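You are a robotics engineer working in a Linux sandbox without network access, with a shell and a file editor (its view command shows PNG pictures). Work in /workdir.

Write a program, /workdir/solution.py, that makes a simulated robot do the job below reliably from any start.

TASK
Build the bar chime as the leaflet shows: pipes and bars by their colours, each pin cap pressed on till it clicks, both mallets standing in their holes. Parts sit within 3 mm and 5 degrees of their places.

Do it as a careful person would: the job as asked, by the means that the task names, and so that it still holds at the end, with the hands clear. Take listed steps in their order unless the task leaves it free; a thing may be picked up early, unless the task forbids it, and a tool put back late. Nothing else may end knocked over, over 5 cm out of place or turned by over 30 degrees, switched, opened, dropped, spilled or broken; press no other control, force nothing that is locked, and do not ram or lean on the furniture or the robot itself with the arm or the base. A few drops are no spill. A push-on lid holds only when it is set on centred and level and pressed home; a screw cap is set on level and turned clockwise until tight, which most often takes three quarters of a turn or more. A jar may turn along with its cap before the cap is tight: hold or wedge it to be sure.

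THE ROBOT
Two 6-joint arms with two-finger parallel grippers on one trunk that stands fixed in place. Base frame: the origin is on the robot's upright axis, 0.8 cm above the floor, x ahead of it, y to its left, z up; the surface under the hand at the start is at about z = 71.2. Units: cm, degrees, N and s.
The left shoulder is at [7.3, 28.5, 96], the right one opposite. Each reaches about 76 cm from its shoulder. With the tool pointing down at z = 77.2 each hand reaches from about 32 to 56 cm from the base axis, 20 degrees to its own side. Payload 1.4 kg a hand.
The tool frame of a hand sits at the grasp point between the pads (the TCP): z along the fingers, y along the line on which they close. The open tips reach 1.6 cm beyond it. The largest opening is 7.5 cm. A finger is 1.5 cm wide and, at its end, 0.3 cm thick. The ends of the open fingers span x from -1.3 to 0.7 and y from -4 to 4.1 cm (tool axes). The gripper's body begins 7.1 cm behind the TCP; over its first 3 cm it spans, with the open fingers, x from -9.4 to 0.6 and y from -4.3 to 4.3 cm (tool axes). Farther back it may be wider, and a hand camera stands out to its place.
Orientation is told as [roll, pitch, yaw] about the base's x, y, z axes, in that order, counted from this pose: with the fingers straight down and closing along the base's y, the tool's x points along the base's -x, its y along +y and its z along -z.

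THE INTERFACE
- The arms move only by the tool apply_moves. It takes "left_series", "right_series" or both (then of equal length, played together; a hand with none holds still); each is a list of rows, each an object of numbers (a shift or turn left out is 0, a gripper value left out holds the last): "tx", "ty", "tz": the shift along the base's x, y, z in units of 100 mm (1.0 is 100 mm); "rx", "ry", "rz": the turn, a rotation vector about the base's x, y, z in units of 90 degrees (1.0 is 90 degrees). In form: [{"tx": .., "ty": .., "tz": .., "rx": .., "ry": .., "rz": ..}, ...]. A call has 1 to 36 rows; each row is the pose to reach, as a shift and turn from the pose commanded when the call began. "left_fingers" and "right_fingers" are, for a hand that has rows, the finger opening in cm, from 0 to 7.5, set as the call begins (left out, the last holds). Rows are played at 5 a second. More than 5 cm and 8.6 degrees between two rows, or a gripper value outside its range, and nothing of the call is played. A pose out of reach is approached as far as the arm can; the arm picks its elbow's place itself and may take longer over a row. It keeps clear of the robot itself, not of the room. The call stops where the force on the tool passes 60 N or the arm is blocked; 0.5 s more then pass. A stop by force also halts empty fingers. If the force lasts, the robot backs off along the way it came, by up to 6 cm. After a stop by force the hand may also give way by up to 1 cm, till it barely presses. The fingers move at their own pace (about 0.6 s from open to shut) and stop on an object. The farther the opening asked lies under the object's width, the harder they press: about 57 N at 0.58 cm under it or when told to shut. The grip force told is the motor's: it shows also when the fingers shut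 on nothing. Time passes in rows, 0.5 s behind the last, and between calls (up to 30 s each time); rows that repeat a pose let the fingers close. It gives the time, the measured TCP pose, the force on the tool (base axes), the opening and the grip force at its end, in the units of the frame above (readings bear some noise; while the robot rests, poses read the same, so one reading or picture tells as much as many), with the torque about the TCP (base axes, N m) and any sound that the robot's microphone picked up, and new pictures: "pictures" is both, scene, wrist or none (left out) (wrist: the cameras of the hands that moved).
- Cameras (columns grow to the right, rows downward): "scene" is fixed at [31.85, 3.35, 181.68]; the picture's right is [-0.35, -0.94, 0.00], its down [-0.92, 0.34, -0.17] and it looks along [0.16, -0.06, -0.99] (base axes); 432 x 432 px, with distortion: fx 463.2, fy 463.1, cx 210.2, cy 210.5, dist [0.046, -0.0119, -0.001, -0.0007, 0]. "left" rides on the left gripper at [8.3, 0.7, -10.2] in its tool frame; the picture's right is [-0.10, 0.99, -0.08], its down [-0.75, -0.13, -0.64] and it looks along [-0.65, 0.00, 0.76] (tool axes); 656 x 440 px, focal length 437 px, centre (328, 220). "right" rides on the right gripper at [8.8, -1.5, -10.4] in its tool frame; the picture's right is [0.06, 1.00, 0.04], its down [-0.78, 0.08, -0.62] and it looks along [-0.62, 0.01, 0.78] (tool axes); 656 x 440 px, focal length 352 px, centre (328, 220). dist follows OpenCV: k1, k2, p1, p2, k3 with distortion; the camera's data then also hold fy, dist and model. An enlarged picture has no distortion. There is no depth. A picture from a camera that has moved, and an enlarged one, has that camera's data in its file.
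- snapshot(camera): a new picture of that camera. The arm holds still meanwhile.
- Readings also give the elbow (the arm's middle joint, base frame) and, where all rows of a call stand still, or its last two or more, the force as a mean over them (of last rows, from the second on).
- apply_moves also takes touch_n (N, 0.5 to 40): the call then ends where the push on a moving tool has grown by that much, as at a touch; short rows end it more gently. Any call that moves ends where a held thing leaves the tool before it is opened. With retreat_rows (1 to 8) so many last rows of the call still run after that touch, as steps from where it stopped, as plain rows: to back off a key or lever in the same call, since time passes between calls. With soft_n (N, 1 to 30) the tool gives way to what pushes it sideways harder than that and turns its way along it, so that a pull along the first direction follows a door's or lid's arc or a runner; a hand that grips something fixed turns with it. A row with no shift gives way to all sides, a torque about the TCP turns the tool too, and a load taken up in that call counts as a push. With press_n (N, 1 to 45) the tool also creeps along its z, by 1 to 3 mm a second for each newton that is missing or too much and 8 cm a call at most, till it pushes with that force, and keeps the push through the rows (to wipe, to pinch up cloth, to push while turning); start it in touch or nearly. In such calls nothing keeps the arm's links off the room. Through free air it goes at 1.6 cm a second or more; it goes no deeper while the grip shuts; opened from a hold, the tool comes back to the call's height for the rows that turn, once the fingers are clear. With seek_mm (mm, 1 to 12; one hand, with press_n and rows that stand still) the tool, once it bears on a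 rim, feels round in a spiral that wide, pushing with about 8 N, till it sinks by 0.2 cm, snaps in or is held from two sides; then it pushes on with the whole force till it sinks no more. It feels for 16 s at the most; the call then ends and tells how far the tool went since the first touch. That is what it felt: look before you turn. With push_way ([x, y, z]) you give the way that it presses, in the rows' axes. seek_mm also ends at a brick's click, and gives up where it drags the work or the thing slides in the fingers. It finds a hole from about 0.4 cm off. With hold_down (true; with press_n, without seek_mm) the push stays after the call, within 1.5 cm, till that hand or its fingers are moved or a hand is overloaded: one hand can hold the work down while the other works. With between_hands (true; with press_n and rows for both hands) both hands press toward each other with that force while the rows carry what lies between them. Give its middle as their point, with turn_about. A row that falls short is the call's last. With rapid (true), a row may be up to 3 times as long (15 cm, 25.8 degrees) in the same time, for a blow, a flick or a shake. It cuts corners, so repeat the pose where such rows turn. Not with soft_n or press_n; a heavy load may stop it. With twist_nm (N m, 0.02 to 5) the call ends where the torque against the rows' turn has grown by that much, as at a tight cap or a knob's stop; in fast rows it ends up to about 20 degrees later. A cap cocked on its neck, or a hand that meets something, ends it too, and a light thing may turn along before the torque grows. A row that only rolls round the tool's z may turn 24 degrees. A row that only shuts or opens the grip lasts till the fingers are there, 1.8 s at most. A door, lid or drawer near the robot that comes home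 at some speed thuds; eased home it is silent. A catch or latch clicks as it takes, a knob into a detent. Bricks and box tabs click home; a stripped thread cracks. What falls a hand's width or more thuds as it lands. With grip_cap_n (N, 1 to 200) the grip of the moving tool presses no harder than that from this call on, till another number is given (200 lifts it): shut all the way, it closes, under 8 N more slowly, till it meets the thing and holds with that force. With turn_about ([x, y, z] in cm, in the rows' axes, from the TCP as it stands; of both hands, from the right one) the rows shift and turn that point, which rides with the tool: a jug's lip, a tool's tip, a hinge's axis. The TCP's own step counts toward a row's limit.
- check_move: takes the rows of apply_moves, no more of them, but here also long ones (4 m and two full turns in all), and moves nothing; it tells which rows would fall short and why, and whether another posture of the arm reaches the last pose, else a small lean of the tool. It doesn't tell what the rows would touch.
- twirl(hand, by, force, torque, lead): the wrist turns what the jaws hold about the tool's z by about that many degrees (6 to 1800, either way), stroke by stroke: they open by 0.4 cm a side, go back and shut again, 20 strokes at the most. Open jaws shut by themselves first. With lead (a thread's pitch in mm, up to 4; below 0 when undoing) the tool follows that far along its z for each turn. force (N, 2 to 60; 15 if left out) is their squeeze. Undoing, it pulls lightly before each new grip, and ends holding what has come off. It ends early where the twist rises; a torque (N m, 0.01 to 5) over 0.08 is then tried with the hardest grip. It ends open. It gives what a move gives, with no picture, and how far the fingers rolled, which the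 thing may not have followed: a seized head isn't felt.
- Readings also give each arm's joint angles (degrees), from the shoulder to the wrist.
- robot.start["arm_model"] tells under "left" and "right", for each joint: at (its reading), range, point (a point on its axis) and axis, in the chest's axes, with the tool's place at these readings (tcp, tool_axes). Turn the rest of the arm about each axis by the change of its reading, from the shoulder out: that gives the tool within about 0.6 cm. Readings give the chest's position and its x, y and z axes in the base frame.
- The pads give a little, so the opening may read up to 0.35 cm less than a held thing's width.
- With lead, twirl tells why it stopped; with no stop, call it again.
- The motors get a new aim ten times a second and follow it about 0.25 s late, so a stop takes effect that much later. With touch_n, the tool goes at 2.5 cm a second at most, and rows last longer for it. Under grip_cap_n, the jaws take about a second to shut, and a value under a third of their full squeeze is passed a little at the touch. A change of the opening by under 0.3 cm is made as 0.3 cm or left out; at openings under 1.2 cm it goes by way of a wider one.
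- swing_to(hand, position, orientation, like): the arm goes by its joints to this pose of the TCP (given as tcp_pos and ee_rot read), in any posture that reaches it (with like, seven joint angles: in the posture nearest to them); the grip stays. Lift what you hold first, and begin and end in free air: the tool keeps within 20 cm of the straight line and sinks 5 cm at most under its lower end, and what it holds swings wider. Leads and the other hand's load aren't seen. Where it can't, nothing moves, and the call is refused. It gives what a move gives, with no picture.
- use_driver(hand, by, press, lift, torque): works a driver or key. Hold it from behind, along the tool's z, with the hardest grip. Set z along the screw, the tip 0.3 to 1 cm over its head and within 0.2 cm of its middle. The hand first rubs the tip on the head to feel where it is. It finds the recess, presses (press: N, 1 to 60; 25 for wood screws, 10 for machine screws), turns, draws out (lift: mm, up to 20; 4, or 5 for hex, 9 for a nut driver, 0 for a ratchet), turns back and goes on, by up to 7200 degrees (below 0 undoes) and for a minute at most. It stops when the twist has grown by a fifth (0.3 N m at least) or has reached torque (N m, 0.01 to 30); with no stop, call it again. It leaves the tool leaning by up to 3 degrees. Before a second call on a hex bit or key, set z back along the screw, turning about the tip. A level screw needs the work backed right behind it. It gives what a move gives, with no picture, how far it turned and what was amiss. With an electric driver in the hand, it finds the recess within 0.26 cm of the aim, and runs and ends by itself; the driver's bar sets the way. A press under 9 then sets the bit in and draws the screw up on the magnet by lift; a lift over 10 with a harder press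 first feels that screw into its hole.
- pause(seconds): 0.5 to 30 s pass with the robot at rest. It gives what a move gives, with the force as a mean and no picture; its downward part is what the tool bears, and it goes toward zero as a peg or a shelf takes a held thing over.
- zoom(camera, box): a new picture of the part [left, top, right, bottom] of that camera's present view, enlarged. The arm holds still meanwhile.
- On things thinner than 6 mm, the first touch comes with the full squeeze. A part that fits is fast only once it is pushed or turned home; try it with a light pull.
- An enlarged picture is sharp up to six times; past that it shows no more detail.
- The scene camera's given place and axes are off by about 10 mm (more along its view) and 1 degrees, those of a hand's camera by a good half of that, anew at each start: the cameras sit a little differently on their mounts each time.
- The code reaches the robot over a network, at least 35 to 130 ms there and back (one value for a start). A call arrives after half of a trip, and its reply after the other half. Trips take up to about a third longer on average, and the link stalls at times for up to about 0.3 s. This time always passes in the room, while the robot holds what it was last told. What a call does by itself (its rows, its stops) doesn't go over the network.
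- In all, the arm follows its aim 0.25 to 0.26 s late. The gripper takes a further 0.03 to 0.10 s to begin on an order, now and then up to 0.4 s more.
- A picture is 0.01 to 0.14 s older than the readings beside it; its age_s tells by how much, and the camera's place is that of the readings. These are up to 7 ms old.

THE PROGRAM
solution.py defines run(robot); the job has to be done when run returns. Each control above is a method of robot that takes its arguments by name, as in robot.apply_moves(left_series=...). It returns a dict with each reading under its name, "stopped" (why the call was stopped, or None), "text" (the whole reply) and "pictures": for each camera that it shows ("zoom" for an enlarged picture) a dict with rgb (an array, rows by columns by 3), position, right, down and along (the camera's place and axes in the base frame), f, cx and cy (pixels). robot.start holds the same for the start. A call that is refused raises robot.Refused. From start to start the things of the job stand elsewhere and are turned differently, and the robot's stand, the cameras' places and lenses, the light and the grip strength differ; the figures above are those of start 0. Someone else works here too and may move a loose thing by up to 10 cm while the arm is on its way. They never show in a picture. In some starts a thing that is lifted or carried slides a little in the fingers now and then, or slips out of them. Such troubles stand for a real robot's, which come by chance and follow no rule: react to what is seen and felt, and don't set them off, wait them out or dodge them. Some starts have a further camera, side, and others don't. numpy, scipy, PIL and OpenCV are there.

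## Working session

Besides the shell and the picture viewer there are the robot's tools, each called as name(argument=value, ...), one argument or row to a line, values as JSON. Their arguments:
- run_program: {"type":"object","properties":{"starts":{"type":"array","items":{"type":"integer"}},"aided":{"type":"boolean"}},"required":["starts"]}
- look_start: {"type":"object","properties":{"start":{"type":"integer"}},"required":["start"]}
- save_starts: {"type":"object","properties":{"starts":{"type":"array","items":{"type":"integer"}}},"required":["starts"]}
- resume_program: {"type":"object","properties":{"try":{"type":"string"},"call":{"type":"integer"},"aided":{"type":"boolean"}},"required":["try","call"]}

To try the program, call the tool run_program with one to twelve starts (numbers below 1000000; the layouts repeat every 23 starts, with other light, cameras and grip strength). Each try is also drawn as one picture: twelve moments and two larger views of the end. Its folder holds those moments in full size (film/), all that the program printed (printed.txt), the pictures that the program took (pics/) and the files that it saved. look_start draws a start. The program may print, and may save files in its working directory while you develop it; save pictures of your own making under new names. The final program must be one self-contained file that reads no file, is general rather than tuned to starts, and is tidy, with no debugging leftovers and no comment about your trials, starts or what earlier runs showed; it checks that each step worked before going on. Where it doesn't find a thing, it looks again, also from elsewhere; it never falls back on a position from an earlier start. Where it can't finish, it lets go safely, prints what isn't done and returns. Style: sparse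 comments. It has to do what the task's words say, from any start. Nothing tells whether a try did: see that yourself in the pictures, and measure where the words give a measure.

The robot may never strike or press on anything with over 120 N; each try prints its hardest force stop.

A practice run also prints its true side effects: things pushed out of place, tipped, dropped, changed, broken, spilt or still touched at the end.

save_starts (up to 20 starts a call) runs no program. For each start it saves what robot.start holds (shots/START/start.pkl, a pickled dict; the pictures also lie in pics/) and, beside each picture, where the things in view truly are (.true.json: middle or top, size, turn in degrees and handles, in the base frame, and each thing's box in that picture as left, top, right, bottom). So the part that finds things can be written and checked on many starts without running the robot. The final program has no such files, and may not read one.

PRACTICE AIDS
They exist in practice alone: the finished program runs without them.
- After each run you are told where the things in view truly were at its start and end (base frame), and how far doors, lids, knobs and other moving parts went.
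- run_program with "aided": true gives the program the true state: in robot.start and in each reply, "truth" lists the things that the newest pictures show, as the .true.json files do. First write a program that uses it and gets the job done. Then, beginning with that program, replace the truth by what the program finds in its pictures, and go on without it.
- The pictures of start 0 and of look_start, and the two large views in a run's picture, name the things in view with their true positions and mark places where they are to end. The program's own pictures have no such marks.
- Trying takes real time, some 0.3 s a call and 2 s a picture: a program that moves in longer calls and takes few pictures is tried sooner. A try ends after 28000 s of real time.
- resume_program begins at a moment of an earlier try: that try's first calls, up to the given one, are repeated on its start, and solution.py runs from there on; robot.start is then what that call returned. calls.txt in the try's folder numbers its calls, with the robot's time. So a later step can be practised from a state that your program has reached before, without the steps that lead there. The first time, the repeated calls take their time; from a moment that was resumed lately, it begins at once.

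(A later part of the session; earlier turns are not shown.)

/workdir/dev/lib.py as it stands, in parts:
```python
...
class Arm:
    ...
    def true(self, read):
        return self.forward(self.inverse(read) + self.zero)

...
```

```bash
cd /workdir && cat src/1_vis.py
```

```text
import cv2
import numpy as np
from scipy.optimize import least_squares
from scipy.spatial import ConvexHull
from scipy.spatial.transform import Rotation

UP = np.array([0.0, 0.0, 1.0])
BACKDROP = (170, 170, 175)
DIM = 12.0


# ---------------------------------------------------------------- geometry

def unit(v):
    v = np.asarray(v, float)
    return v / np.maximum(np.linalg.norm(v, axis=-1, keepdims=True), 1e-12)


def pose(p=(0, 0, 0), R=None):
    T = np.eye(4)
    T[:3, 3] = p
    if R is not None:
        T[:3, :3] = R
    return T


def turn(rotvec_deg):
    return Rotation.from_rotvec(np.array(rotvec_deg, float), degrees=True).as_matrix()


def rotvec(R):
    return Rotation.from_matrix(np.array(R[:3, :3])).as_rotvec(degrees=True)


def inv(T):
    return pose(-T[:3, :3].T @ T[:3, 3], T[:3, :3].T)


def carry(T, points):
    return np.asarray(points, float) @ T[:3, :3].T + T[:3, 3]


def nudged(T, step):
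    """T shifted by step[:3] (cm) and turned about its own origin by step[3:] (degrees)."""
    return pose(T[:3, 3] + step[:3], turn(step[3:]) @ T[:3, :3])


def offset(A, B):
    """The step that nudges B onto A."""
    return np.r_[A[:3, 3] - B[:3, 3], rotvec(A[:3, :3] @ B[:3, :3].T)]


# ---------------------------------------------------------------- pictures

class View:
    """A picture with its camera; T is the camera's pose (right, down, along)."""

    def __init__(self, picture):
        self.rgb = np.asarray(picture["rgb"], np.float32)
        u, _, v = np.linalg.svd(np.array([picture[k] for k in ("right", "down", "along")], float).T)
        self.told = pose(picture["position"], u @ v)
        self.T = self.told
        self.f = float(picture["f"])
        self.centre = np.array([picture["cx"], picture["cy"]], float) - 0.5
        self.size = np.array(self.rgb.shape[1::-1])
        self.slopes = {}
        if picture.get("dist") is not None:
            lens = np.array([[self.f, 0, self.centre[0]], [0, self.f, self.centre[1]], [0, 0, 1]])
            raw = lens.copy()
            raw[1, 1] = picture.get("fy", self.f)
            self.rgb = cv2.undistort(self.rgb, raw, np.array(picture["dist"], float), None, lens)

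    def project(self, points):
        q = (np.asarray(points, float) - self.T[:3, 3]) @ self.T[:3, :3]
        return q[..., :2] / np.maximum(q[..., 2:], 1e-3) * self.f + self.centre

    def rays(self, pixels):
        x = (np.asarray(pixels, float) - self.centre) / self.f
        return unit(np.concatenate([x, np.ones_like(x[..., :1])], -1) @ self.T[:3, :3].T)

    def on_level(self, pixels, z):
        d = self.rays(pixels)
        return self.T[:3, 3] + d * (z - self.T[2, 3]) / d[..., 2:]

    def inside(self, pixels, margin=3):
        return ((pixels > margin) & (pixels < self.size - 1 - margin)).all(-1)

    def slope(self, shrink):
        """The direction of the colour change at each pixel of a shrunk copy (3 along x, 3 along y)."""
        if shrink not in self.slopes:
            small = cv2.resize(self.rgb, None, fx=1 / shrink, fy=1 / shrink, interpolation=cv2.INTER_AREA)
            small = np.log(cv2.GaussianBlur(small, (0, 0), 0.8) + DIM)
            g = np.concatenate([cv2.Sobel(small, -1, 1, 0), cv2.Sobel(small, -1, 0, 1)], 2) / 8
            self.slopes[shrink] = g / (np.linalg.norm(g, axis=2, keepdims=True) + 0.04)
        return self.slopes[shrink]

    def scale(self, point):
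        """Pixels per cm at this point."""
        return self.f / max((point - self.T[:3, 3]) @ self.T[:3, 2], 1.0)

    def sample(self, pixels):
        grid = np.asarray(pixels, np.float32)
        flat = grid.reshape(len(grid), -1, 2)
        out = cv2.remap(self.rgb, flat[..., 0], flat[..., 1], cv2.INTER_LINEAR, borderMode=cv2.BORDER_REPLICATE)
        return out.reshape(grid.shape[:-1] + (3,))


# ---------------------------------------------------------------- shapes

class Solid:
    """A convex shape in its body's axes, held as planes for ray casting."""

    def __init__(self, corners, colour, drawn=True):
        self.corners = np.asarray(corners, float)
        self.colour = np.array(colour, float)
        self.drawn = drawn
        self.planes = np.unique(ConvexHull(self.corners).equations.round(6), axis=0)
        self.middle = (self.corners.min(0) + self.corners.max(0)) / 2
        self.radius = np.linalg.norm(self.corners - self.middle, axis=1).max()

    def hit(self, eye, rays):
        """Distance along each ray (inf where it misses) and the normal there."""
        slope = rays @ self.planes[:, :3].T
        slope[np.abs(slope) < 1e-9] = 1e-9
        t = -(self.planes[:, :3] @ eye + self.planes[:, 3]) / slope
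        entry = np.where(slope < 0, t, -np.inf)
        near, far = entry.max(1), np.where(slope > 0, t, np.inf).min(1)
        return np.where((near < far) & (near > 0), near, np.inf), self.planes[entry.argmax(1), :3]


def line_samples(a, b, step):
    n = int(np.clip(np.linalg.norm(b - a) / step, 1, 40))
    return a + np.outer((np.arange(n) + 0.5) / n, b - a), np.tile(unit(b - a), (n, 1))


def ring_samples(centre, u, v, step):
    n = int(np.clip(2 * np.pi * np.linalg.norm(u) / step, 10, 60))
    a = np.arange(n)[:, None] * 2 * np.pi / n
    return centre + np.cos(a) * u + np.sin(a) * v, unit(np.cos(a) * v - np.sin(a) * u)


class Block(Solid):
    """A six-sided shape, its corners ordered by x, then y, then z."""

    def outline(self, eye, step):
        return [line_samples(self.corners[i], self.corners[i | bit], step)
                for i in range(8) for bit in (1, 2, 4) if not i & bit]


class Box(Block):
    def __init__(self, x, y, length, width, bottom, top, colour, drawn=True):
        super().__init__([(x + i * length / 2, y + j * width / 2, z)
                          for i in (-1, 1) for j in (-1, 1) for z in (bottom, top)], colour, drawn)


class Round(Solid):
    """An upright cylinder or cone stump; a very flat one stands for a hole or a mark."""

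    def __init__(self, x, y, radius, bottom, top, colour, top_radius=None, drawn=True):
        self.ends = [(np.array([x, y, bottom]), radius), (np.array([x, y, top]), top_radius or radius)]
        a = np.arange(24) * np.pi / 12
        ring = np.c_[np.cos(a), np.sin(a), 0 * a]
        super().__init__(np.vstack([c + r * ring for c, r in self.ends]), colour, drawn)

    def outline(self, eye, step):
        (low, r0), (high, r1) = self.ends
        rings = [ring_samples(c, np.array([r, 0, 0]), np.array([0, r, 0]), step) for c, r in self.ends]
        if high[2] - low[2] < 0.04:
            return rings[1:]
        e = eye - low
        ratio = (r0 + (r1 - r0) * e[2] / (high[2] - low[2])) / max(np.hypot(e[0], e[1]), 1e-6)
        if abs(ratio) < 1:
            for side in (-1, 1):
                a = np.arctan2(e[1], e[0]) + side * np.arccos(ratio)
                out = np.array([np.cos(a), np.sin(a), 0])
                rings.append(line_samples(low + r0 * out, high + r1 * out, step))
        return rings


class Ball:
    drawn = True

    def __init__(self, z, radius, colour):
        self.middle, self.radius, self.colour = np.array([0, 0, z]), radius, np.array(colour, float)

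    def hit(self, eye, rays):
        along = rays @ (self.middle - eye)
        gap = along ** 2 - np.sum((self.middle - eye) ** 2) + self.radius ** 2
        t = along - np.sqrt(np.maximum(gap, 0))
        return np.where((gap > 0) & (t > 0), t, np.inf), unit(eye + t[:, None] * rays - self.middle)

    def outline(self, eye, step):
        d = eye - self.middle
        k = min(self.radius ** 2 / (d @ d), 0.99)
        u = unit(np.cross(d, [0.3, 0.9, 0.1])) * self.radius * np.sqrt(1 - k)
        return [ring_samples(self.middle + k * d, u, np.cross(unit(d), u), step)]


class Body:
    def __init__(self, solids, T=None):
        self.solids, self.T = solids, T


def cast(view, pixels, bodies):
    """What each pixel shows: distance, id of the solid and its rough colour."""
    rays = view.rays(pixels)
    depth, owner = np.full(len(rays), np.inf), np.zeros(len(rays), np.int64)
    colour = np.tile(np.array(BACKDROP, float), (len(rays), 1))
    for body in bodies:
        eye, local = carry(inv(body.T), view.T[:3, 3]), rays @ body.T[:3, :3]
        for solid in body.solids:
            d = solid.middle - eye
            near = np.flatnonzero(d @ d - (local @ d) ** 2 < solid.radius ** 2)
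            if len(near):
                t, normal = solid.hit(eye, local[near])
                first = t < depth[near]
                k = near[first]
                depth[k], owner[k] = t[first], id(solid)
                colour[k] = np.outer(0.55 + 0.45 * np.maximum(normal[first] @ body.T[2, :3], 0), solid.colour)
    return depth, owner, colour


class Edges:
    """The visible edge points of one body in one view, with the colour step expected across each."""

    def __init__(self, view, body, others, spacing=5.0, limit=900):
        self.view, self.body = view, body
        eye = carry(inv(body.T), view.T[:3, 3])
        points, tangents, owner = [], [], []
        for solid in body.solids:
            if solid.drawn:
                for p, t in solid.outline(eye, spacing * np.linalg.norm(solid.middle - eye) / view.f):
                    points.append(p)
                    tangents.append(t)
                    owner.append(np.full(len(p), id(solid)))
        self.points, self.tangents, self.owner = np.vstack(points), np.vstack(tangents), np.concatenate(owner)
        self.keep(view.inside(self.pixels()))
        pixels, normals = self.pixels(), self.normals()
        bodies = [body] + [b for b in others if b is not body]
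        n = len(pixels)
        depth, owner, colour = cast(view, np.vstack([pixels - 1.6 * normals, pixels + 1.6 * normals]), bodies)
        depth, owner, colour = depth.reshape(2, n), owner.reshape(2, n), colour.reshape(2, n, 3)
        distance = np.linalg.norm(self.points - eye, axis=1)
        slack = 0.05 + 7 * distance / view.f
        step = np.log(colour[1] + DIM) - np.log(colour[0] + DIM)
        seen = (((owner == self.owner) & (depth < distance + 2 * slack)).any(0) & (depth > distance - slack).all(0)
                & (np.linalg.norm(step, axis=1) > 0.1))
        chosen = np.flatnonzero(seen)
        chosen = chosen[np.linspace(0, len(chosen) - 1, min(limit, len(chosen))).astype(int)]
        self.keep(chosen)
        self.step = unit(step[chosen])

    def keep(self, which):
        self.points, self.tangents, self.owner = self.points[which], self.tangents[which], self.owner[which]

    def pixels(self):
        return self.view.project(carry(self.body.T, self.points))

    def normals(self):
        ahead = self.view.project(carry(self.body.T, self.points + 0.01 * self.tangents)) - self.pixels()
        return unit(ahead[:, ::-1] * [1, -1])

    def match(self, reach):
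        """Looks along each normal for the edge; sets normal, found (pixels) and weight (0 where none)."""
        pixels, self.normal = self.pixels(), self.normals()
        self.found, self.weight = pixels, np.zeros(len(pixels))
        if not len(pixels):
            return
        k = np.arange(-int(reach) - 3, int(reach) + 4)
        grid = pixels[:, None] + k[:, None] * self.normal[:, None]
        side = (self.normal[:, ::-1] * [1, -1])[:, None]
        profile = sum(self.view.sample(grid + s * side) for s in (-2, -1, 0, 1, 2)) / 5
        slope = (profile[:, 3:-1] - profile[:, 1:-3]) + 0.5 * (profile[:, 4:] - profile[:, :-4])
        step = np.log(profile[:, 4:] + DIM) - np.log(profile[:, :-4] + DIM)
        size, contrast = np.linalg.norm(slope, axis=2), np.linalg.norm(step, axis=2)
        agree = np.einsum("nkc,nc->nk", unit(step), self.step)
        score = (contrast / (contrast + 0.15) * np.clip((agree + 0.1) / 0.8, 0, 1) * (contrast > 0.07))[:, 1:-1]
        a, b, c = size[:, :-2], size[:, 1:-1], size[:, 2:]
        score = score * ((b >= a) & (b > c))
        best = (score * np.exp(-0.7 * (k[3:-3] / reach) ** 2)).argmax(1)
        row = np.arange(len(best))
        a, b, c = a[row, best], b[row, best], c[row, best]
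        shift = k[3:-3][best] + np.clip(0.5 * (c - a) / np.maximum(2 * b - a - c, 1e-6), -0.5, 0.5)
        self.found, self.weight = pixels + shift[:, None] * self.normal, score[row, best]

    def errors(self):
        return np.sum((self.pixels() - self.found) * self.normal, axis=1)

    def support(self, within=1.5):
        return float(np.mean((self.weight > 0.25) & (np.abs(self.errors()) < within))) if len(self.points) else 0.0

    def gradients(self):
        """The points in the base frame, and how each one's error changes as it moves."""
        points, view = carry(self.body.T, self.points), self.view
        q = (points - view.T[:3, 3]) @ view.T[:3, :3]
        g = np.c_[self.normal, -np.sum(self.normal * q[:, :2], axis=1) / q[:, 2]] * view.f / q[:, 2:]
        return points, g @ view.T[:3, :3].T

    def best_shift(self, reach, shrink):
        """The picture shift (pixels) at which the edges agree best with the picture, and how well."""
        n = int(np.ceil(reach / shrink))
        slope = np.pad(self.view.slope(shrink), ((n + 1, n + 1), (n + 1, n + 1), (0, 0)))
        pixels, normals = self.pixels(), self.normals()
        wanted = np.c_[normals[:, :1] * self.step, normals[:, 1:] * self.step].astype(np.float32)
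        cells = np.round((pixels + 0.5) / shrink + 0.5).astype(int)
        score = np.zeros((2 * n + 1, 2 * n + 1), np.float32)
        shown = self.view.inside(pixels, 0)
        for (x, y), w in zip(cells[shown], wanted[shown]):
            score += np.maximum(slope[y:y + 2 * n + 1, x:x + 2 * n + 1] @ w, 0) ** 2
        y, x = np.unravel_index(score.argmax(), score.shape) if score.any() else (n, n)
        return shrink * np.array([x - n, y - n], float), float(score.max()) / max(len(pixels), 1)


def support(edge_sets):
    """The share of the expected edge points that the pictures bear out, and their number."""
    count = sum(len(e.points) for e in edge_sets)
    return sum(e.support() * len(e.points) for e in edge_sets) / max(count, 1), count


def refine(movers, make_edges, prior, spread, reaches):
    """Moves a body, or views that share one camera, till the edges fit; spread is the prior's covariance."""
    sign = -1.0 if isinstance(movers[0], View) else 1.0
    firmness = np.linalg.inv(spread)
    for reach in reaches:
        edge_sets = make_edges()
        for edges in edge_sets:
            edges.match(reach)
        for _ in range(3):
            T = movers[0].T
            H, g = firmness.copy(), firmness @ offset(T, prior)
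            for edges in edge_sets:
                points, slopes = edges.gradients()
                J = sign * np.c_[slopes, np.radians(np.cross(points - T[:3, 3], slopes))]
                e = edges.errors()
                w = edges.weight / (1 + (e / (0.4 + reach / 4)) ** 2) / (0.5 + reach / 4) ** 2
                H, g = H + J.T @ (J * w[:, None]), g + J.T @ (w * e)
            T = nudged(T, -np.linalg.solve(H, g))
            for mover in movers:
                mover.T = T
    return edge_sets, np.linalg.inv(H)


def loose(shift, angle):
    """A pose covariance from standard deviations in cm and degrees."""
    return np.diag(np.r_[np.ones(3) * shift, np.ones(3) * angle] ** 2)


def aim_roughly(view, body, others, reach, turns=(0,), zooms=(0,)):
    """Turns the view's camera so that the body falls about where the picture shows it."""
    edges, start = Edges(view, body, others, limit=300), view.T
    if len(edges.points) < 20:
        return
    distance = np.linalg.norm(carry(body.T, edges.points).mean(0) - start[:3, 3])
    tries = []
    for angle in turns:
        for zoom in zooms:
            view.T = nudged(start, np.r_[start[:3, 2] * zoom * distance, start[:3, 2] * angle])
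            shift, score = edges.best_shift(reach, 3)
            middle = edges.pixels().mean(0)
            swing = np.degrees(np.cross(view.rays(middle + shift), view.rays(middle)))
            tries.append((score, nudged(view.T, np.r_[0, 0, 0, swing])))
    view.T = max(tries, key=lambda t: t[0])[1]
```

```bash
cd /workdir && cat src/2_kit.py src/3_arm.py
```

```text
# ---------------------------------------------------------------- the kit (cm, at scale 1)

COLOURS = ("red", "orange", "yellow", "green", "blue", "purple")
PAINT = ((200, 35, 45), (235, 120, 45), (230, 200, 55), (60, 150, 70), (40, 75, 180), (130, 60, 175))
WOOD, BROWN, STEEL, FELT = (225, 180, 135), (165, 85, 65), (150, 150, 155), (105, 130, 110)
WHITE, SHADE, BLACK = (235, 230, 230), (45, 40, 35), (30, 30, 30)

FRAME_SIZE = (12.96, 29.32, 7.79)
WALL, PITCH, PAD_TOP, NEAR_PIN, FAR_PIN = 2.283, 4.1, 1.476, 1.83, 1.24
PIN_X = (5.259, 4.968, 4.680, 4.316, 4.054, 3.736)
MALLET_HOLE = (4.935, 13.535)
ROUGH_DECK_Z = 80.6


def frame_solids(s):
    """The frame about the middle of its deck: x towards the mallet holes, y towards red."""
    width, length, height = np.array(FRAME_SIZE) * s
    solids = [Box(0, 0, width, length - 2 * WALL * s, -0.74 * s, 0, WOOD)]
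    for side in (1, -1):
        solids.append(Box(0, side * (length - WALL * s) / 2, width, WALL * s, -height, 0, BROWN))
        solids.append(Round(MALLET_HOLE[0] * s, side * MALLET_HOLE[1] * s, 0.435 * s, -0.01, 0.005, SHADE))
    for i, paint in enumerate(PAINT):
        y, top = (2.5 - i) * PITCH * s, PAD_TOP * s
        solids.append(Round(0, y, 1.2 * s, -0.01, 0.005, SHADE))
        for x, pin in ((-PIN_X[i] * s, NEAR_PIN * s), (PIN_X[i] * s, FAR_PIN * s)):
            solids += [Box(x, y, 1.1 * s, 2.44 * s, 0, 1.319 * s, BROWN),
                       Box(x, y, 1.1 * s, 2.44 * s, 1.319 * s, top, paint),
                       Round(x, y, 0.227 * s, top, top + pin - 0.12 * s, STEEL)]
    return solids


def find_frame(view):
    """The frame's rough pose: a drawing of it from above is matched against the flattened picture."""
    cell = 0.3
    xs, ys = np.meshgrid(np.arange(-24, 25) * cell, np.arange(-51, 52) * cell, indexing="ij")
    above = View(dict(rgb=np.zeros((1, 1, 3)), position=(0, 0, 500), right=(1, 0, 0), down=(0, -1, 0),
                      along=(0, 0, -1), f=500, cx=0, cy=0))
    drawn = [Body(frame_solids(1) + [Box(0, 0, 40, 40, -9, -8, FELT)], pose())]
    pattern = cast(above, above.project(np.c_[xs.ravel(), ys.ravel(), 0 * xs.ravel()]), drawn)[2]

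    def tints(rgb):
        light = np.log(cv2.GaussianBlur(rgb.astype(np.float32), (0, 0), 0.8) + DIM)
        return light - 0.6 * light.mean(2, keepdims=True)

    pattern = tints(pattern.reshape(xs.shape + (3,)))
    steps = np.arange(-190, 191) * cell
    grid = np.stack(np.meshgrid(steps, steps, [0], indexing="ij"), -1)[:, :, 0]
    tries = []
    for yaw in range(-180, 180, 4):
        T = pose((50, 5, ROUGH_DECK_Z), turn((0, 0, yaw)))
        score = cv2.matchTemplate(tints(view.sample(view.project(carry(T, grid)))), pattern, cv2.TM_CCOEFF_NORMED)
        i, j = np.unravel_index(score.argmax(), score.shape)
        tries.append((score[i, j], T @ pose(grid[i + 24, j + 51])))
    return max(tries, key=lambda t: t[0])


# ---------------------------------------------------------------- the arms

DOWN = np.diag([-1.0, 1.0, -1.0])
SHOULDER, UPPER_ARM, FOREARM, WRIST, HAND = 2.0, 26.4, (24.5, 6.0), 7.4, (16.63, 4.4)
SHAKE = np.array([0.6, 0.5, -1.0, 1.0, 1.0, 1.0])


class Trouble(Exception):
    """A step did not work; the job looks at things again."""


def facing(yaw, tilt):
    """Tool axes with the fingers leaning by tilt from straight down towards the heading yaw."""
    return turn((0, 0, yaw)) @ turn((0, -tilt, 0)) @ DOWN


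class Arm:
    """One arm. Poses are true ones, corrected by the joint zeros, unless they are called read."""

    def __init__(self, robot, side):
        self.robot, self.side, self.sign = robot, side, 1 if side == "left" else -1
        model = robot.start["arm_model"][side]
        self.base = np.array([*model["point"][0][:2], model["point"][1][2]]) + robot.start["chest position"]
        self.limits = np.delete(np.array(model["range"], float), 2, axis=0)
        self.zero = np.zeros(6)
        self.note(robot.start)
        self.aim = self.read
        self.told_mount = inv(self.read) @ View(robot.start["pictures"][side]).told
        self.mount = self.told_mount

    def note(self, reply):
        self.reply = reply
        axes = Rotation.from_euler("xyz", reply[self.side + "_ee_rot"], degrees=True).as_matrix() @ DOWN
        self.read = pose(reply[self.side + "_tcp_pos"], axes)
        self.width = reply[self.side + "_width"]

    def forward(self, q):
        """Tool poses for joint angles; any leading shape."""
        q = np.radians(np.asarray(q, float))
        heading, pitch = -self.sign * q[..., 0], q[..., 1] + q[..., 2] - np.pi / 2
        angles = np.stack([heading, pitch + q[..., 3], self.sign * (q[..., 4] - np.pi / 2)], -1).reshape(-1, 3)
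        roll = np.c_[-self.sign * q[..., 5].ravel(), np.full(len(angles), np.pi / 2)]
        R = (Rotation.from_euler("ZYZ", angles) * Rotation.from_euler("XY", roll)).as_matrix()
        out = (SHOULDER + UPPER_ARM * np.sin(q[..., 1]) + FOREARM[0] * np.cos(pitch) + FOREARM[1] * np.sin(pitch)
               + WRIST * np.cos(pitch + q[..., 3]))
        up = (UPPER_ARM * np.cos(q[..., 1]) - FOREARM[0] * np.sin(pitch) + FOREARM[1] * np.cos(pitch)
              - WRIST * np.sin(pitch + q[..., 3]))
        T = np.zeros(q.shape[:-1] + (4, 4))
        T[..., :3, :3], T[..., 3, 3] = R.reshape(q.shape[:-1] + (3, 3)), 1
        T[..., :3, 3] = (self.base + np.stack([out * np.cos(heading), out * np.sin(heading), up], -1)
                         + HAND[0] * T[..., :3, 2] + HAND[1] * T[..., :3, 0])
        return T

    def inverse(self, T):
        """Joint angles for tool poses; beyond the reach, those of the stretched arm."""
        x, z = T[..., :3, 0], T[..., :3, 2]
        w = T[..., :3, 3] - HAND[0] * z - HAND[1] * x - self.base
        ahead = unit(w * [1, 1, 0])
        pitch = np.arctan2(-z[..., 2], np.sum(z * ahead, -1))
        swing = np.arcsin(np.clip(np.sum(z * np.cross(UP, ahead), -1), -1, 1))
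        out, up = np.sum(w * ahead, -1) - SHOULDER - WRIST * np.cos(pitch), w[..., 2] + WRIST * np.sin(pitch)
        a, b, d = UPPER_ARM, np.hypot(*FOREARM), np.hypot(out, up)
        lift = np.pi / 2 - np.arctan2(up, out) - np.arccos(np.clip((a * a + d * d - b * b) / (2 * a * d), -1, 1))
        elbow = np.arccos(np.clip((d * d - a * a - b * b) / (2 * a * b), -1, 1)) + np.arctan2(*FOREARM[::-1])
        under = -(ahead * np.sin(pitch)[..., None] + UP * np.cos(pitch)[..., None])
        roll = np.arctan2(np.sum(np.cross(under, x) * z, -1), np.sum(under * x, -1))
        return np.degrees(np.stack([-self.sign * np.arctan2(w[..., 1], w[..., 0]), lift, elbow,
                                    pitch - lift - elbow + np.pi / 2, np.pi / 2 + self.sign * swing,
                                    -self.sign * roll], -1))

    def joints(self, T):
        return self.inverse(T) - self.zero

    def leeway(self, T):
        """Degrees left to the nearest joint stop or to a nearly stretched elbow."""
        q = self.joints(T)
        return np.minimum(np.minimum(q - self.limits[:, 0], self.limits[:, 1] - q).min(-1), (q[..., 2] - 30) / 3)

    def true(self, read):
        return self.forward(self.inverse(read) + self.zero)

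    @property
    def T(self):
        return self.true(self.read)

    def play(self, reads, fingers=None, **options):
        """Plays poses as rows; gives the reason if a call was stopped."""
        if fingers is not None:
            options[self.side + "_fingers"] = float(np.clip(fingers, 0, 7.5))
        for first in range(0, len(reads), 36):
            batch = reads[first:first + 36]
            rows = [dict(zip(("tx", "ty", "tz", "rx", "ry", "rz"),
                             map(float, offset(T, self.aim) / [10, 10, 10, 90, 90, 90]))) for T in batch]
            self.note(self.robot.apply_moves(**{self.side + "_series": rows}, **options))
            self.aim = batch[-1]
            if self.reply["stopped"] or "out of reach" in self.reply["text"]:
                self.aim = self.read
                return self.reply["stopped"] or "out of reach"
        return None

    def rows_through(self, waypoints, pace=3.5):
        """Rows from the present aim through joint waypoints, easing in and out."""
        corners = [self.inverse(self.aim)] + list(waypoints)
        q = np.vstack([np.linspace(a, b, 12) for a, b in zip(corners, corners[1:])])
        T = self.forward(q)
        turned = Rotation.from_matrix(T[1:, :3, :3] @ T[:-1, :3, :3].transpose(0, 2, 1)).magnitude()
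        steps = np.maximum(np.linalg.norm(np.diff(T[:, :3, 3], axis=0), axis=1) / pace, np.degrees(turned) / 7.5)
        along = np.r_[0, np.cumsum(steps + 1e-9)]
        n = int(along[-1]) + 3
        speeds = np.minimum(1, np.minimum(np.arange(1, n + 1), np.arange(n, 0, -1)) / 2.5)
        marks = np.cumsum(speeds) / speeds.sum() * along[-1]
        return list(self.forward(np.stack([np.interp(marks, along, column) for column in q.T], -1)))

    def shaken(self, q, size=1.0):
        """A fading shake about q, which lets the joints come to rest in the middle of their friction."""
        return list(self.forward([q + (-1) ** (k // 2) * (1 - (k // 2) / 6) * size * SHAKE for k in range(14)]))

    def fingers(self, width, **options):
        return self.play([self.aim] * 3, width, **options)
```

```bash
cd /workdir && cat dev/log.py dev/collect.py dev/mont.py dev/bun.py dev/t9.py dev/t5.py
```

```text
# ---- dev logging
import pickle as _pk, time as _time
np.set_printoptions(precision=2,suppress=True,linewidth=200)
LOG=[]
def snap(robot,c,tag='',box=None,**extra):
    r=robot.snapshot(camera=c) if box is None else robot.zoom(camera=c,box=[int(b) for b in box])
    p=r['pictures'][c if box is None else 'zoom']
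    LOG.append(dict(tag=tag,cam=c,box=box,pic=p,truth=r.get('truth'),**extra))
    return View(p)
def zbox(v,p,z):
    c=v.project(p); h=v.size/z/2; c=np.clip(c,h,v.size-h)
    return np.r_[c-h,c+h].round()
def run(robot):
    t0=_time.time()
    A={h:Arm(robot,h) for h in('left','right')}
    def go(a,T):
        r=a.play(a.rows_through([a.joints(T)]))
        if r: print('stop',r)
    home={h:pose((20,30*a.sign,100),facing(0,15)) for h,a in A.items()}
    for h,a in A.items(): go(a,home[h])
    v=snap(robot,'scene','full')
    sc,F=find_frame(v); print(round(sc,2),F[:3,3],rotvec(F))
    snap(robot,'scene','frame',zbox(v,F[:3,3],432/(36*v.scale(F[:3,3]))))
    for p in((-10,27),(-15,0),(-17,-17),(-17,-33),(-2,-28)):
        p=carry(F,(*p,-7)); snap(robot,'scene','tile',zbox(v,p,432/(28*v.scale(p))))
    for h,a in A.items():
        def look(p,tag,back,yaw,tilt,z=None):
            d=p-a.base; y=np.degrees(np.arctan2(d[1],d[0]))+yaw
            for t in range(tilt,50,5):
                R=facing(y,t); C=pose(R=R)@a.mount; ray=C[:3,:3]@unit([0,-.25,1])
                T=pose(p-ray*back-C[:3,3],R)
                if a.leeway(T)>2: break
            if T[2,3]<88: T[2,3]=88
            if tag!='cal' and T[0,3]>40 and T[2,3]<94: T[2,3]=94
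            go(a,T); w=snap(robot,h,tag,width=a.width,read=a.read)
            if z: snap(robot,h,tag+'z',zbox(w,p,z),width=a.width,read=a.read)
        c=carry(F,(0,5*a.sign,0))
        look(c,'cal',32,0,0); a.fingers(4.5)
        look(c,'cal',24,-50*a.sign,0); a.fingers(1.5)
        look(c,'cal',26,30*a.sign,15); a.fingers(7.5)
        look(carry(F,(-12,0,-5)),'cal',30,-10*a.sign,10)
        if h=='right':
            look(carry(F,(-17,-17,-8)),'caps',28,0,0,2)
            look(carry(F,(-17,-31,-8)),'caps',28,0,0,2)
            look(carry(F,(-5,-27,-3)),'pipes',30,0,15,2)
        else:
            look(carry(F,(-10,27,-6)),'bars',28,0,0,2)
        go(a,pose((28,30*a.sign,90),facing(50*a.sign*(h=='right'),0)))
        for w in(7.5,2):
            a.fingers(w); snap(robot,h,'fing',width=a.width,read=a.read)
        go(a,home[h])
    if abs(v.f-463.2)<.1:
        a=A['right']; a.fingers(3)
        for R in(facing(40,90),facing(40,90)@turn((0,0,90)),facing(40,90)@turn((0,0,45)),facing(40,90)@turn((0,0,-90)),facing(40,130)):
            go(a,pose((42,0,128),R)); robot.pause(seconds=1); snap(robot,'scene','prof',zbox(v,carry(a.read,(-1,0,-1.5)),4),width=a.width,read=a.read)
    _pk.dump(LOG,open('log.pkl','wb')); print(_time.time()-t0)
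import sys,pickle,numpy as np,cv2
from PIL import Image
def mont(ims,cols=3,out='/workdir/m.png',sc=1.0,labels=None):
    ims=[np.ascontiguousarray(i) for i in ims]
    if sc!=1: ims=[cv2.resize(i,None,fx=sc,fy=sc,interpolation=cv2.INTER_AREA if sc<1 else cv2.INTER_CUBIC) for i in ims]
    h=max(i.shape[0] for i in ims); w=max(i.shape[1] for i in ims)
    rows=(len(ims)+cols-1)//cols
    W=np.zeros((rows*h,cols*w,3),np.uint8)
    for k,i in enumerate(ims):
        if i.ndim==2: i=np.dstack([i]*3)
        i=i.copy()
        if labels: cv2.putText(i,str(labels[k]),(3,14),0,0.5,(255,255,0),1)
        W[k//cols*h:k//cols*h+i.shape[0],k%cols*w:k%cols*w+i.shape[1]]=i
    Image.fromarray(W).save(out)
if __name__=='__main__':
    L=pickle.load(open(sys.argv[1],'rb'))
    idx=eval(sys.argv[2]) if len(sys.argv)>2 else range(len(L))
    mont([L[i]['pic']['rgb'] for i in idx],int(sys.argv[3]) if len(sys.argv)>3 else 3,sc=float(sys.argv[4]) if len(sys.argv)>4 else 1,labels=[f"{i} {L[i]['tag']}" for i in idx])
from lib import *
import pickle,time
from mont import mont
np.set_printoptions(precision=2,suppress=True,linewidth=190)
def draw(v,Es,sc=1):
    im=np.clip(v.rgb,0,255).astype(np.uint8)
    im=cv2.resize(im,None,fx=sc,fy=sc,interpolation=cv2.INTER_CUBIC)
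    for E in Es:
        ok=(E.weight>.25)&(np.abs(E.errors())<1.5) if hasattr(E,'weight') else np.ones(len(E.points),bool)
        for p,o in zip(E.pixels(),ok):
            cv2.circle(im,tuple(int(x) for x in np.round(((p+.5)*sc-.5)*16)),10,(0,255,255) if o else (255,0,255),-1,cv2.LINE_AA,4)
    return im
ED=[(i,i|b) for i in range(8) for b in(1,2,4) if not i&b]
def toloc(s,p):
    if isinstance(s,Round):
        (lo,r0),(hi,r1)=s.ends; f=(p[:,2]-lo[2])/(hi[2]-lo[2]); r=r0+(r1-r0)*f
        return np.c_[(p[:,:2]-lo[:2])/r[:,None],f]
    if isinstance(s,Ball): return (p-s.middle)/s.radius
    W=np.zeros((len(p),8))
    if not len(p): return W
    for i,j in ED:
        a,b=s.corners[i],s.corners[j]; t=(p-a)@(b-a)/((b-a)@(b-a)); on=np.linalg.norm(a+t[:,None]*(b-a)-p,axis=1)<1e-7
        W[on]=0; W[on,i]=1-t[on]; W[on,j]=t[on]
    return W
def fromloc(s,c):
    if isinstance(s,Round):
        (lo,r0),(hi,r1)=s.ends; f=c[:,2]; r=r0+(r1-r0)*f
        return np.c_[lo[:2]+c[:,:2]*r[:,None],lo[2]+f*(hi[2]-lo[2])]
    if isinstance(s,Ball): return s.middle+c*s.radius
    return c@s.corners
def bundle(P,free,obs,reaches,spacing=4):
    """obs: list of groups dict(mover='view'|'body', T, prior, spread, items=[(view, build(P)->solids, others)], bodyT)"""
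    P=dict(P); n=len(free)
    for r in reaches:
        Hs=np.eye(n)*3; gs=np.zeros(n); keep=[]; cache={}
        for G in obs:
            H=np.zeros((n+6,n+6)); g=np.zeros(n+6); G['E']=[]
            F=np.linalg.inv(G['spread']); H[n:,n:]=F; g[n:]=F@offset(G['T'],G['prior'])
            for v,(build,arg),o in G['items']:
                if (build,arg) not in cache: cache[build,arg]=[build(P,arg)]+[build({**P,k:P[k]+1e-3},arg) for k in free]
                S=cache[build,arg]
                if G['mover']=='view': v.T=G['T']; B=Body(S[0],G['bodyT'])
                else: B=Body(S[0],G['T'])
                E=Edges(v,B,o,spacing=spacing); E.match(r); e=E.errors(); p0=E.points.copy(); G['E'].append(E)
                J=np.zeros((len(e),n+6))
                idx=[np.flatnonzero(E.owner==id(s)) for s in B.solids]; loc=[toloc(s,p0[i]) if len(i) else None for s,i in zip(B.solids,idx)]
                for k,S2 in enumerate(S[1:]):
                    p=p0.copy()
                    for s,i,c in zip(S2,idx,loc):
                        if len(i): p[i]=fromloc(s,c)
                    E.points=p; J[:,k]=(E.errors()-e)/1e-3
                E.points=p0; X,sl=E.gradients()
                J[:,n:]=(-1 if G['mover']=='view' else 1)*np.c_[sl,np.radians(np.cross(X-G['T'][:3,3],sl))]
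                w=E.weight/(1+(e/(0.4+r/4))**2)/(0.5+r/4)**2
                H+=J.T@(J*w[:,None]); g+=J.T@(w*e)
            Ci=np.linalg.inv(H[n:,n:]); Hs+=H[:n,:n]-H[:n,n:]@Ci@H[n:,:n]; gs+=g[:n]-H[:n,n:]@Ci@g[n:]; keep.append((Ci,H[n:,:n],g[n:]))
        d=-np.linalg.solve(Hs,gs) if n else np.zeros(0)
        for k,x in zip(free,d): P[k]+=x
        for G,(Ci,Hc,gc) in zip(obs,keep): G['T']=nudged(G['T'],-Ci@(gc+Hc@d))
    sd=np.sqrt(np.diag(np.linalg.inv(Hs)))
    print(' '.join(f'{k}={P[k]:.3f}({s:.3f})' for k,s in zip(free,sd)))
    return P
from bun import *
P=dict(z0=1.6,z1=-1.7,xa0=.65,xa1=.65,xa2=.65,xb0=-.7,xb1=-3.7,xb2=-7,yi0=0,yi1=.1,yi2=.22,yo0=.3,yo1=1.1,yo2=2.9,k=1.0,sk=0.0)
def fing(p,w):
    S=[]; z=[p['z0'],p['z1'],-5.0]
    for s in(1,-1):
        for a in(0,1):
            S.append(Block([(p[f'{x}{k}'],s*(p['k']*w/2+(p[f'yi{k}']+(p['sk']*(p[f'xa{k}']-p[f'{x}{k}'])) if y=='yi' else p[f'yo{k}'] if x=='xa' else p[f'yi{k}']+.3)),z[k]) for x in('xa','xb') for y in('yi','yo') for k in(a,a+1)],BLACK))
        S.append(Box(-4,s*(w/2+1.8),10,3.6,-8,-4.8,BLACK,False))
    return S
obs=[]
for i in range(12):
    L=pickle.load(open(f'../runs/007_start{i}/log.pkl','rb'))
    class R: start=pickle.load(open(f'../shots/{i}/start.pkl','rb'))
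    for h in('left','right'):
        a=Arm(R,h); es=[e for e in L if e['cam']==h and e['tag'] in('cal',)]
        V=[View(e['pic']) for e in es]; B=[Body(fing(P,e['width']),pose()) for e in es]
        V[0].T=a.mount; aim_roughly(V[0],B[0],[],36,zooms=(-.04,0,.04))
        for v in V: v.T=V[0].T
        refine(V,lambda:[Edges(v,b,[]) for v,b in zip(V,B)],a.mount,loose(.3,.3),(10,6))
        obs.append(dict(mover='view',T=V[0].T,prior=a.mount,spread=loose(.3,.3),bodyT=pose(),items=[(v,(fing,round(e['width'],2)),[]) for v,e in zip(V,es)]))
P=bundle(P,list(P),obs,(8,8,5,5,3,3,2,2),6)
D=np.array([offset(G['T'],G['prior']) for G in obs]); print(D.mean(0),D.std(0)); print([round(support(G['E'])[0],2) for G in obs])
mont([draw(G['items'][k][0],[G['E'][k]]) for G,k in zip(obs[::7],(0,1,2))])
from fitframe import *; from geo0 import ik
from scipy.optimize import least_squares
D=pickle.load(open('D5.pkl','rb'))
def fk(h,q):
    sg=1 if h=='left' else -1
    T=pose((6,30*sg,96),turn((0,0,-sg*q[0])))@pose((2,0,0),turn((0,q[1],0)))@pose((0,0,26.4),turn((0,q[2]-90,0)))@pose((24.5,0,6),turn((0,q[3],0)))@pose((7.4,0,0),turn((0,0,sg*(q[4]-90))))@pose((0,0,0),turn((-sg*q[5],0,0)))@pose((16.63,0,-4.4),turn((0,90,0)))
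    return T
Q={};X={}
for h in D:
    Xs=[inv(d[3])@d[2] for d in D[h]]; X[h]=nudged(Xs[0],np.mean([offset(x,Xs[0]) for x in Xs],0))
    print(h,np.std([offset(x,Xs[0]) for x in Xs],0))
    Q[h]=[np.delete(ik(h,(d[2]@inv(X[h]))[:3,3],(d[2]@inv(X[h]))[:3,:3]),2) for d in D[h]]
def res(x,full=False):
    W=nudged(pose((55.7,4.5,80.8)),np.r_[x[:3],0,0,x[3]])@inv(pose((55.7,4.5,80.8))); out=[]
    for k,h in enumerate(D):
        y=x[4+12*k:16+12*k]
        for d,q in list(zip(D[h],Q[h]))[:None if full else 6]:
            Xc=nudged(X[h],y[6:])
            Tt=W@d[1]@inv(Xc)
            out.append(offset(Tt,fk(h,q+y[:6])))
            if full: print(h[0],d[0].ljust(12),'raw',offset(Tt,fk(h,q)),'res',out[-1][:3],'dq',np.delete(ik(h,Tt[:3,3],Tt[:3,:3]),2)-q)
    return np.r_[(np.array(out)/[.1,.1,.1,.2,.2,.2]).ravel(),x[4:]/np.tile([1.5]*6+[.3]*3+[.4]*3,2),(x[2]+.46)/.05]
r=least_squares(res,np.zeros(28)); print(r.x[:4],'\n',r.x[4:].reshape(2,-1)); res(r.x,True)
```

View /workdir/start0/pics/000_scene.png

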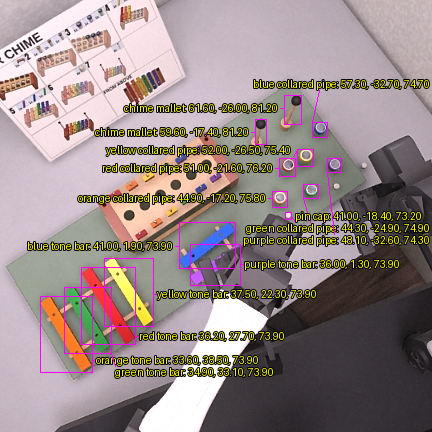

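```bash
cd /workdir/dev && sed -i "s/P=bundle(P,list(P),obs/P=bundle(P,[k for k in P if k not in ('k','z1')],obs/" t9.py && time python t9.py; python - <<'E'
import json
t=json.load(open('/workdir/shots/0/pics/000_scene.true.json')) if __import__('os').path.exists('/workdir/shots/0/pics/000_scene.true.json') else None
print(json.dumps(t)[:3000])
E
ls /workdir/shots/0/pics
```

```text
z0=1.093(0.012) xa0=0.689(0.061) xa1=0.728(0.060) xa2=0.720(0.060) xb0=-0.592(0.062) xb1=-3.092(0.062) xb2=-5.931(0.074) yi0=-0.008(0.003) yi1=0.063(0.003) yi2=0.206(0.008) yo0=0.278(0.003) yo1=0.766(0.004) yo2=2.167(0.009) sk=0.015(0.001)
[-0.   -0.11 -0.25  0.09  0.07 -0.12] [0.4  0.33 0.62 0.35 0.27 0.35]
[0.97, 0.98, 0.97, 0.96, 0.98, 0.96, 0.95, 0.93, 0.97, 0.96, 0.97, 0.96, 0.94, 0.95, 0.96, 0.97, 0.97, 0.97, 0.94, 0.97, 0.96, 0.93, 0.96, 0.95]
{"time_s": 0.0, "things": [{"name": "red collared pipe", "centre": [51.0, -21.6, 76.2], "size": [2.8, 2.7, 7.4], "yaw": 129.0, "tilt": 0, "foot_top_z": [72.6, 79.9], "box": [279, 158, 295, 176]}, {"name": "red tone bar", "centre": [36.2, 27.7, 73.9], "size": [2.5, 19.1, 0.8], "yaw": -77.0, "tilt": 0, "foot_top_z": [73.5, 74.3], "box": [81, 267, 135, 344]}, {"name": "orange collared pipe", "centre": [44.9, -17.2, 75.8], "size": [2.8, 2.7, 6.5], "yaw": 15.0, "tilt": 0, "foot_top_z": [72.6, 79.1], "box": [272, 191, 287, 207]}, {"name": "orange tone bar", "centre": [33.6, 38.5, 73.9], "size": [2.5, 18.1, 0.8], "yaw": -77.0, "tilt": 0, "foot_top_z": [73.5, 74.3], "box": [40, 296, 92, 372]}, {"name": "yellow collared pipe", "centre": [52.0, -26.5, 75.4], "size": [2.8, 2.7, 5.7], "yaw": -105.0, "tilt": 0, "foot_top_z": [72.6, 78.3], "box": [297, 149, 313, 166]}, {"name": "yellow tone bar", "centre": [37.5, 22.3, 73.9], "size": [2.5, 17.0, 0.8], "yaw":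 -77.0, "tilt": 0, "foot_top_z": [73.5, 74.3], "box": [104, 258, 153, 326]}, {"name": "green collared pipe", "centre": [44.3, -24.9, 74.9], "size": [2.8, 2.7, 4.8], "yaw": 45.0, "tilt": 0, "foot_top_z": [72.6, 77.3], "box": [303, 184, 318, 198]}, {"name": "green tone bar", "centre": [34.9, 33.1, 73.9], "size": [2.5, 15.7, 0.8], "yaw": -77.0, "tilt": 0, "foot_top_z": [73.5, 74.3], "box": [64, 287, 111, 353]}, {"name": "blue collared pipe", "centre": [57.3, -32.7, 74.7], "size": [2.8, 2.7, 4.2], "yaw": -78.0, "tilt": 0, "foot_top_z": [72.6, 76.8], "box": [312, 122, 327, 137]}, {"name": "blue tone bar", "centre": [41.0, 1.9, 73.9], "size": [2.5, 14.7, 0.8], "yaw": -164.0, "tilt": 0, "foot_top_z": [73.5, 74.3], "box": [179, 222, 235, 268]}, {"name": "purple collared pipe", "centre": [48.1, -32.6, 74.3], "size": [2.8, 2.7, 3.4], "yaw": 22.0, "tilt": 0, "foot_top_z": [72.6, 76.0], "box": [327, 158, 341, 172]}, {"name": "purple tone bar", "centre": [36.0, 1.3, 73.9], "size": [2.5, 13.6, 0.8], "yaw": -167.0, "tilt": 0, "foot_top_z": [73.5, 74.3], "box": [190, 244, 240, 285]}, {"name": "chime mallet", "centre": [59.6, -17.4, 81.2], "size": [2.2, 2.2, 17.2], "yaw": -77.0, "tilt": 2, "foot_top_z": [72.5, 89.8], "box": [255, 119, 266, 144]}, {"name": "chime mallet", "centre": [61.6, -26.0, 81.2], "size": [2.2, 2.2, 17.2], "yaw": -77.0, "tilt": 0, "foot_top_z": [72.6, 89.8], "box": [284, 95, 301, 124]}, {"name": "pin cap", "centre": [33.4, -15.8, 71.9], "size": [1.3, 1.3, 1.3], "yaw": 47.0, "tilt": 0, "foot_top_z": [71.2, 72.6]}, {"name": "pin cap", "centre": [41.0, -18.4, 73.2], "size": [1.3, 1.3, 1.3], "yaw": -14.0, "tilt": 0, "foot_top_z": [72.6, 73.9], "box": [285, 212, 291, 219]}]}
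000_left.json
000_left.png
000_left.true.json
000_right.json
000_right.png
000_right.true.json
000_scene.json
000_scene.png
000_scene.true.json
real	0m6.054s
user	0m5.539s
sys	0m0.562s
```

```bash
cd /workdir/dev && sed -i "s/Hs=np.eye(n)\*3/Hs=np.eye(n)*.3/" bun.py && sed -i "s/k not in ('k','z1')\],obs,(8,8,5,5,3,3,2,2)/k not in ('k','z1')],obs,(8,8,5,5,3,3,2,2,2,2,2,2,2,2,2,2)/; s/z=\[p\['z0'\],p\['z1'\],-5.0\]/z=[p['z0'],p['z0']-p['z1'],p['z0']-6.6]/; s/z1=-1.7/z1=3.3/" t9.py && time python t9.py; sed -i "s/('k','z1')/('z0',)/" t9.py; python t9.py
```

```text
z0=1.595(0.062) xa0=0.523(0.062) xa1=0.803(0.062) xa2=0.678(0.062) xb0=-0.704(0.064) xb1=-2.987(0.063) xb2=-6.570(0.080) yi0=0.055(0.002) yi1=-0.005(0.003) yi2=0.308(0.012) yo0=0.314(0.003) yo1=0.776(0.004) yo2=2.316(0.009) sk=0.016(0.001)
[ 0.   -0.11 -0.    0.09 -0.01 -0.12] [0.39 0.33 0.62 0.36 0.27 0.33]
[0.96, 0.95, 0.96, 0.94, 0.97, 0.96, 0.96, 0.89, 0.97, 0.95, 0.92, 0.93, 0.92, 0.92, 0.95, 0.97, 0.97, 0.95, 0.94, 0.97, 0.94, 0.94, 0.95, 0.94]
z1=2.707(0.018) xa0=0.532(0.075) xa1=0.539(0.074) xa2=0.581(0.074) xb0=-0.714(0.079) xb1=-2.939(0.087) xb2=-6.692(0.087) yi0=-0.004(0.003) yi1=0.041(0.003) yi2=0.338(0.009) yo0=0.285(0.003) yo1=0.762(0.005) yo2=2.359(0.008) k=1.019(0.005) sk=0.004(0.001)
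[ 0.   -0.11  0.06  0.08 -0.05 -0.13] [0.41 0.33 0.63 0.33 0.28 0.34]
[0.96, 0.99, 0.98, 0.97, 0.98, 0.95, 0.95, 0.9, 0.97, 0.95, 0.98, 0.96, 0.93, 0.95, 0.97, 0.98, 0.97, 0.97, 0.94, 0.98, 0.94, 0.96, 0.96, 0.94]
real	0m10.361s
user	0m10.093s
sys	0m0.384s
```

View /workdir/m.png

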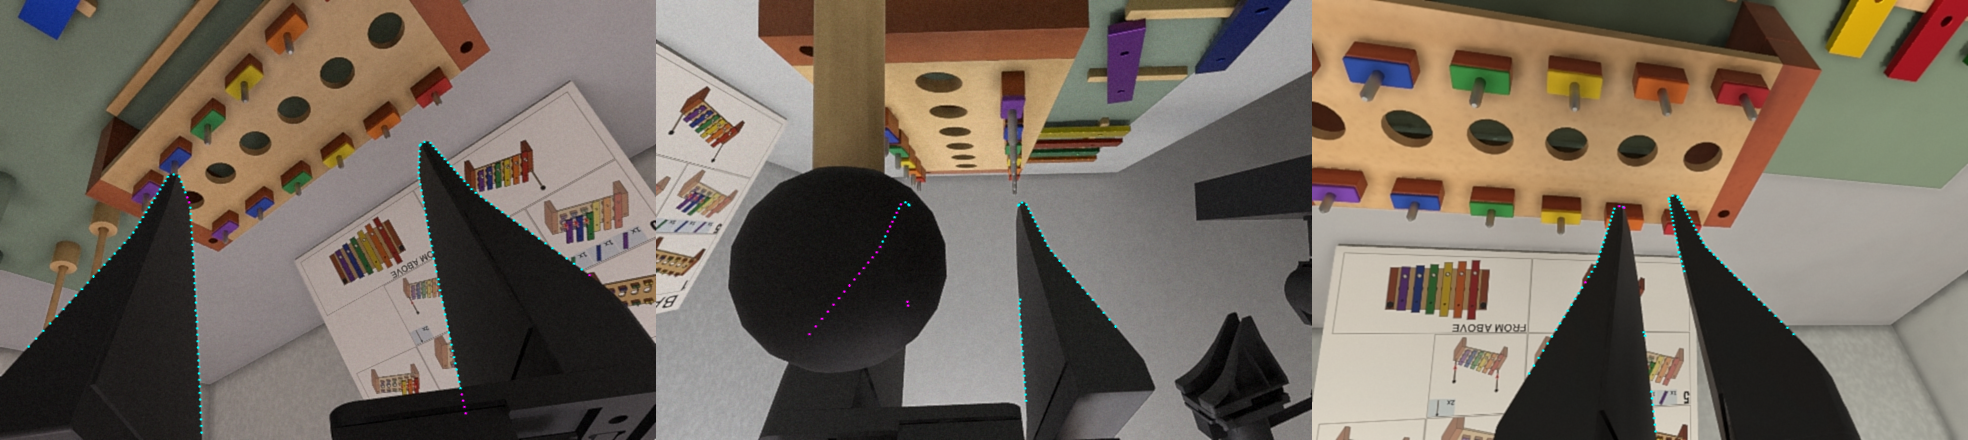

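```bash
cd /workdir/dev && sed -i "s/not in ('z0',)/not in ('z0','k','sk','yi0')/" t9.py && python t9.py; python mont.py ../runs/007_start0/log.pkl "[12,20,24,22,23,6]" 3
```

```text
z1=2.656(0.009) xa0=0.677(0.062) xa1=0.685(0.062) xa2=0.725(0.062) xb0=-0.528(0.063) xb1=-2.688(0.063) xb2=-6.560(0.075) yi1=0.047(0.003) yi2=0.378(0.010) yo0=0.281(0.003) yo1=0.747(0.003) yo2=2.365(0.007)
[ 0.   -0.11  0.27  0.08 -0.04 -0.14] [0.39 0.33 0.62 0.33 0.28 0.34]
[0.96, 0.97, 0.98, 0.97, 0.99, 0.96, 0.94, 0.91, 0.98, 0.95, 0.98, 0.95, 0.92, 0.94, 0.97, 0.98, 0.96, 0.97, 0.93, 0.98, 0.93, 0.96, 0.95, 0.94]
```

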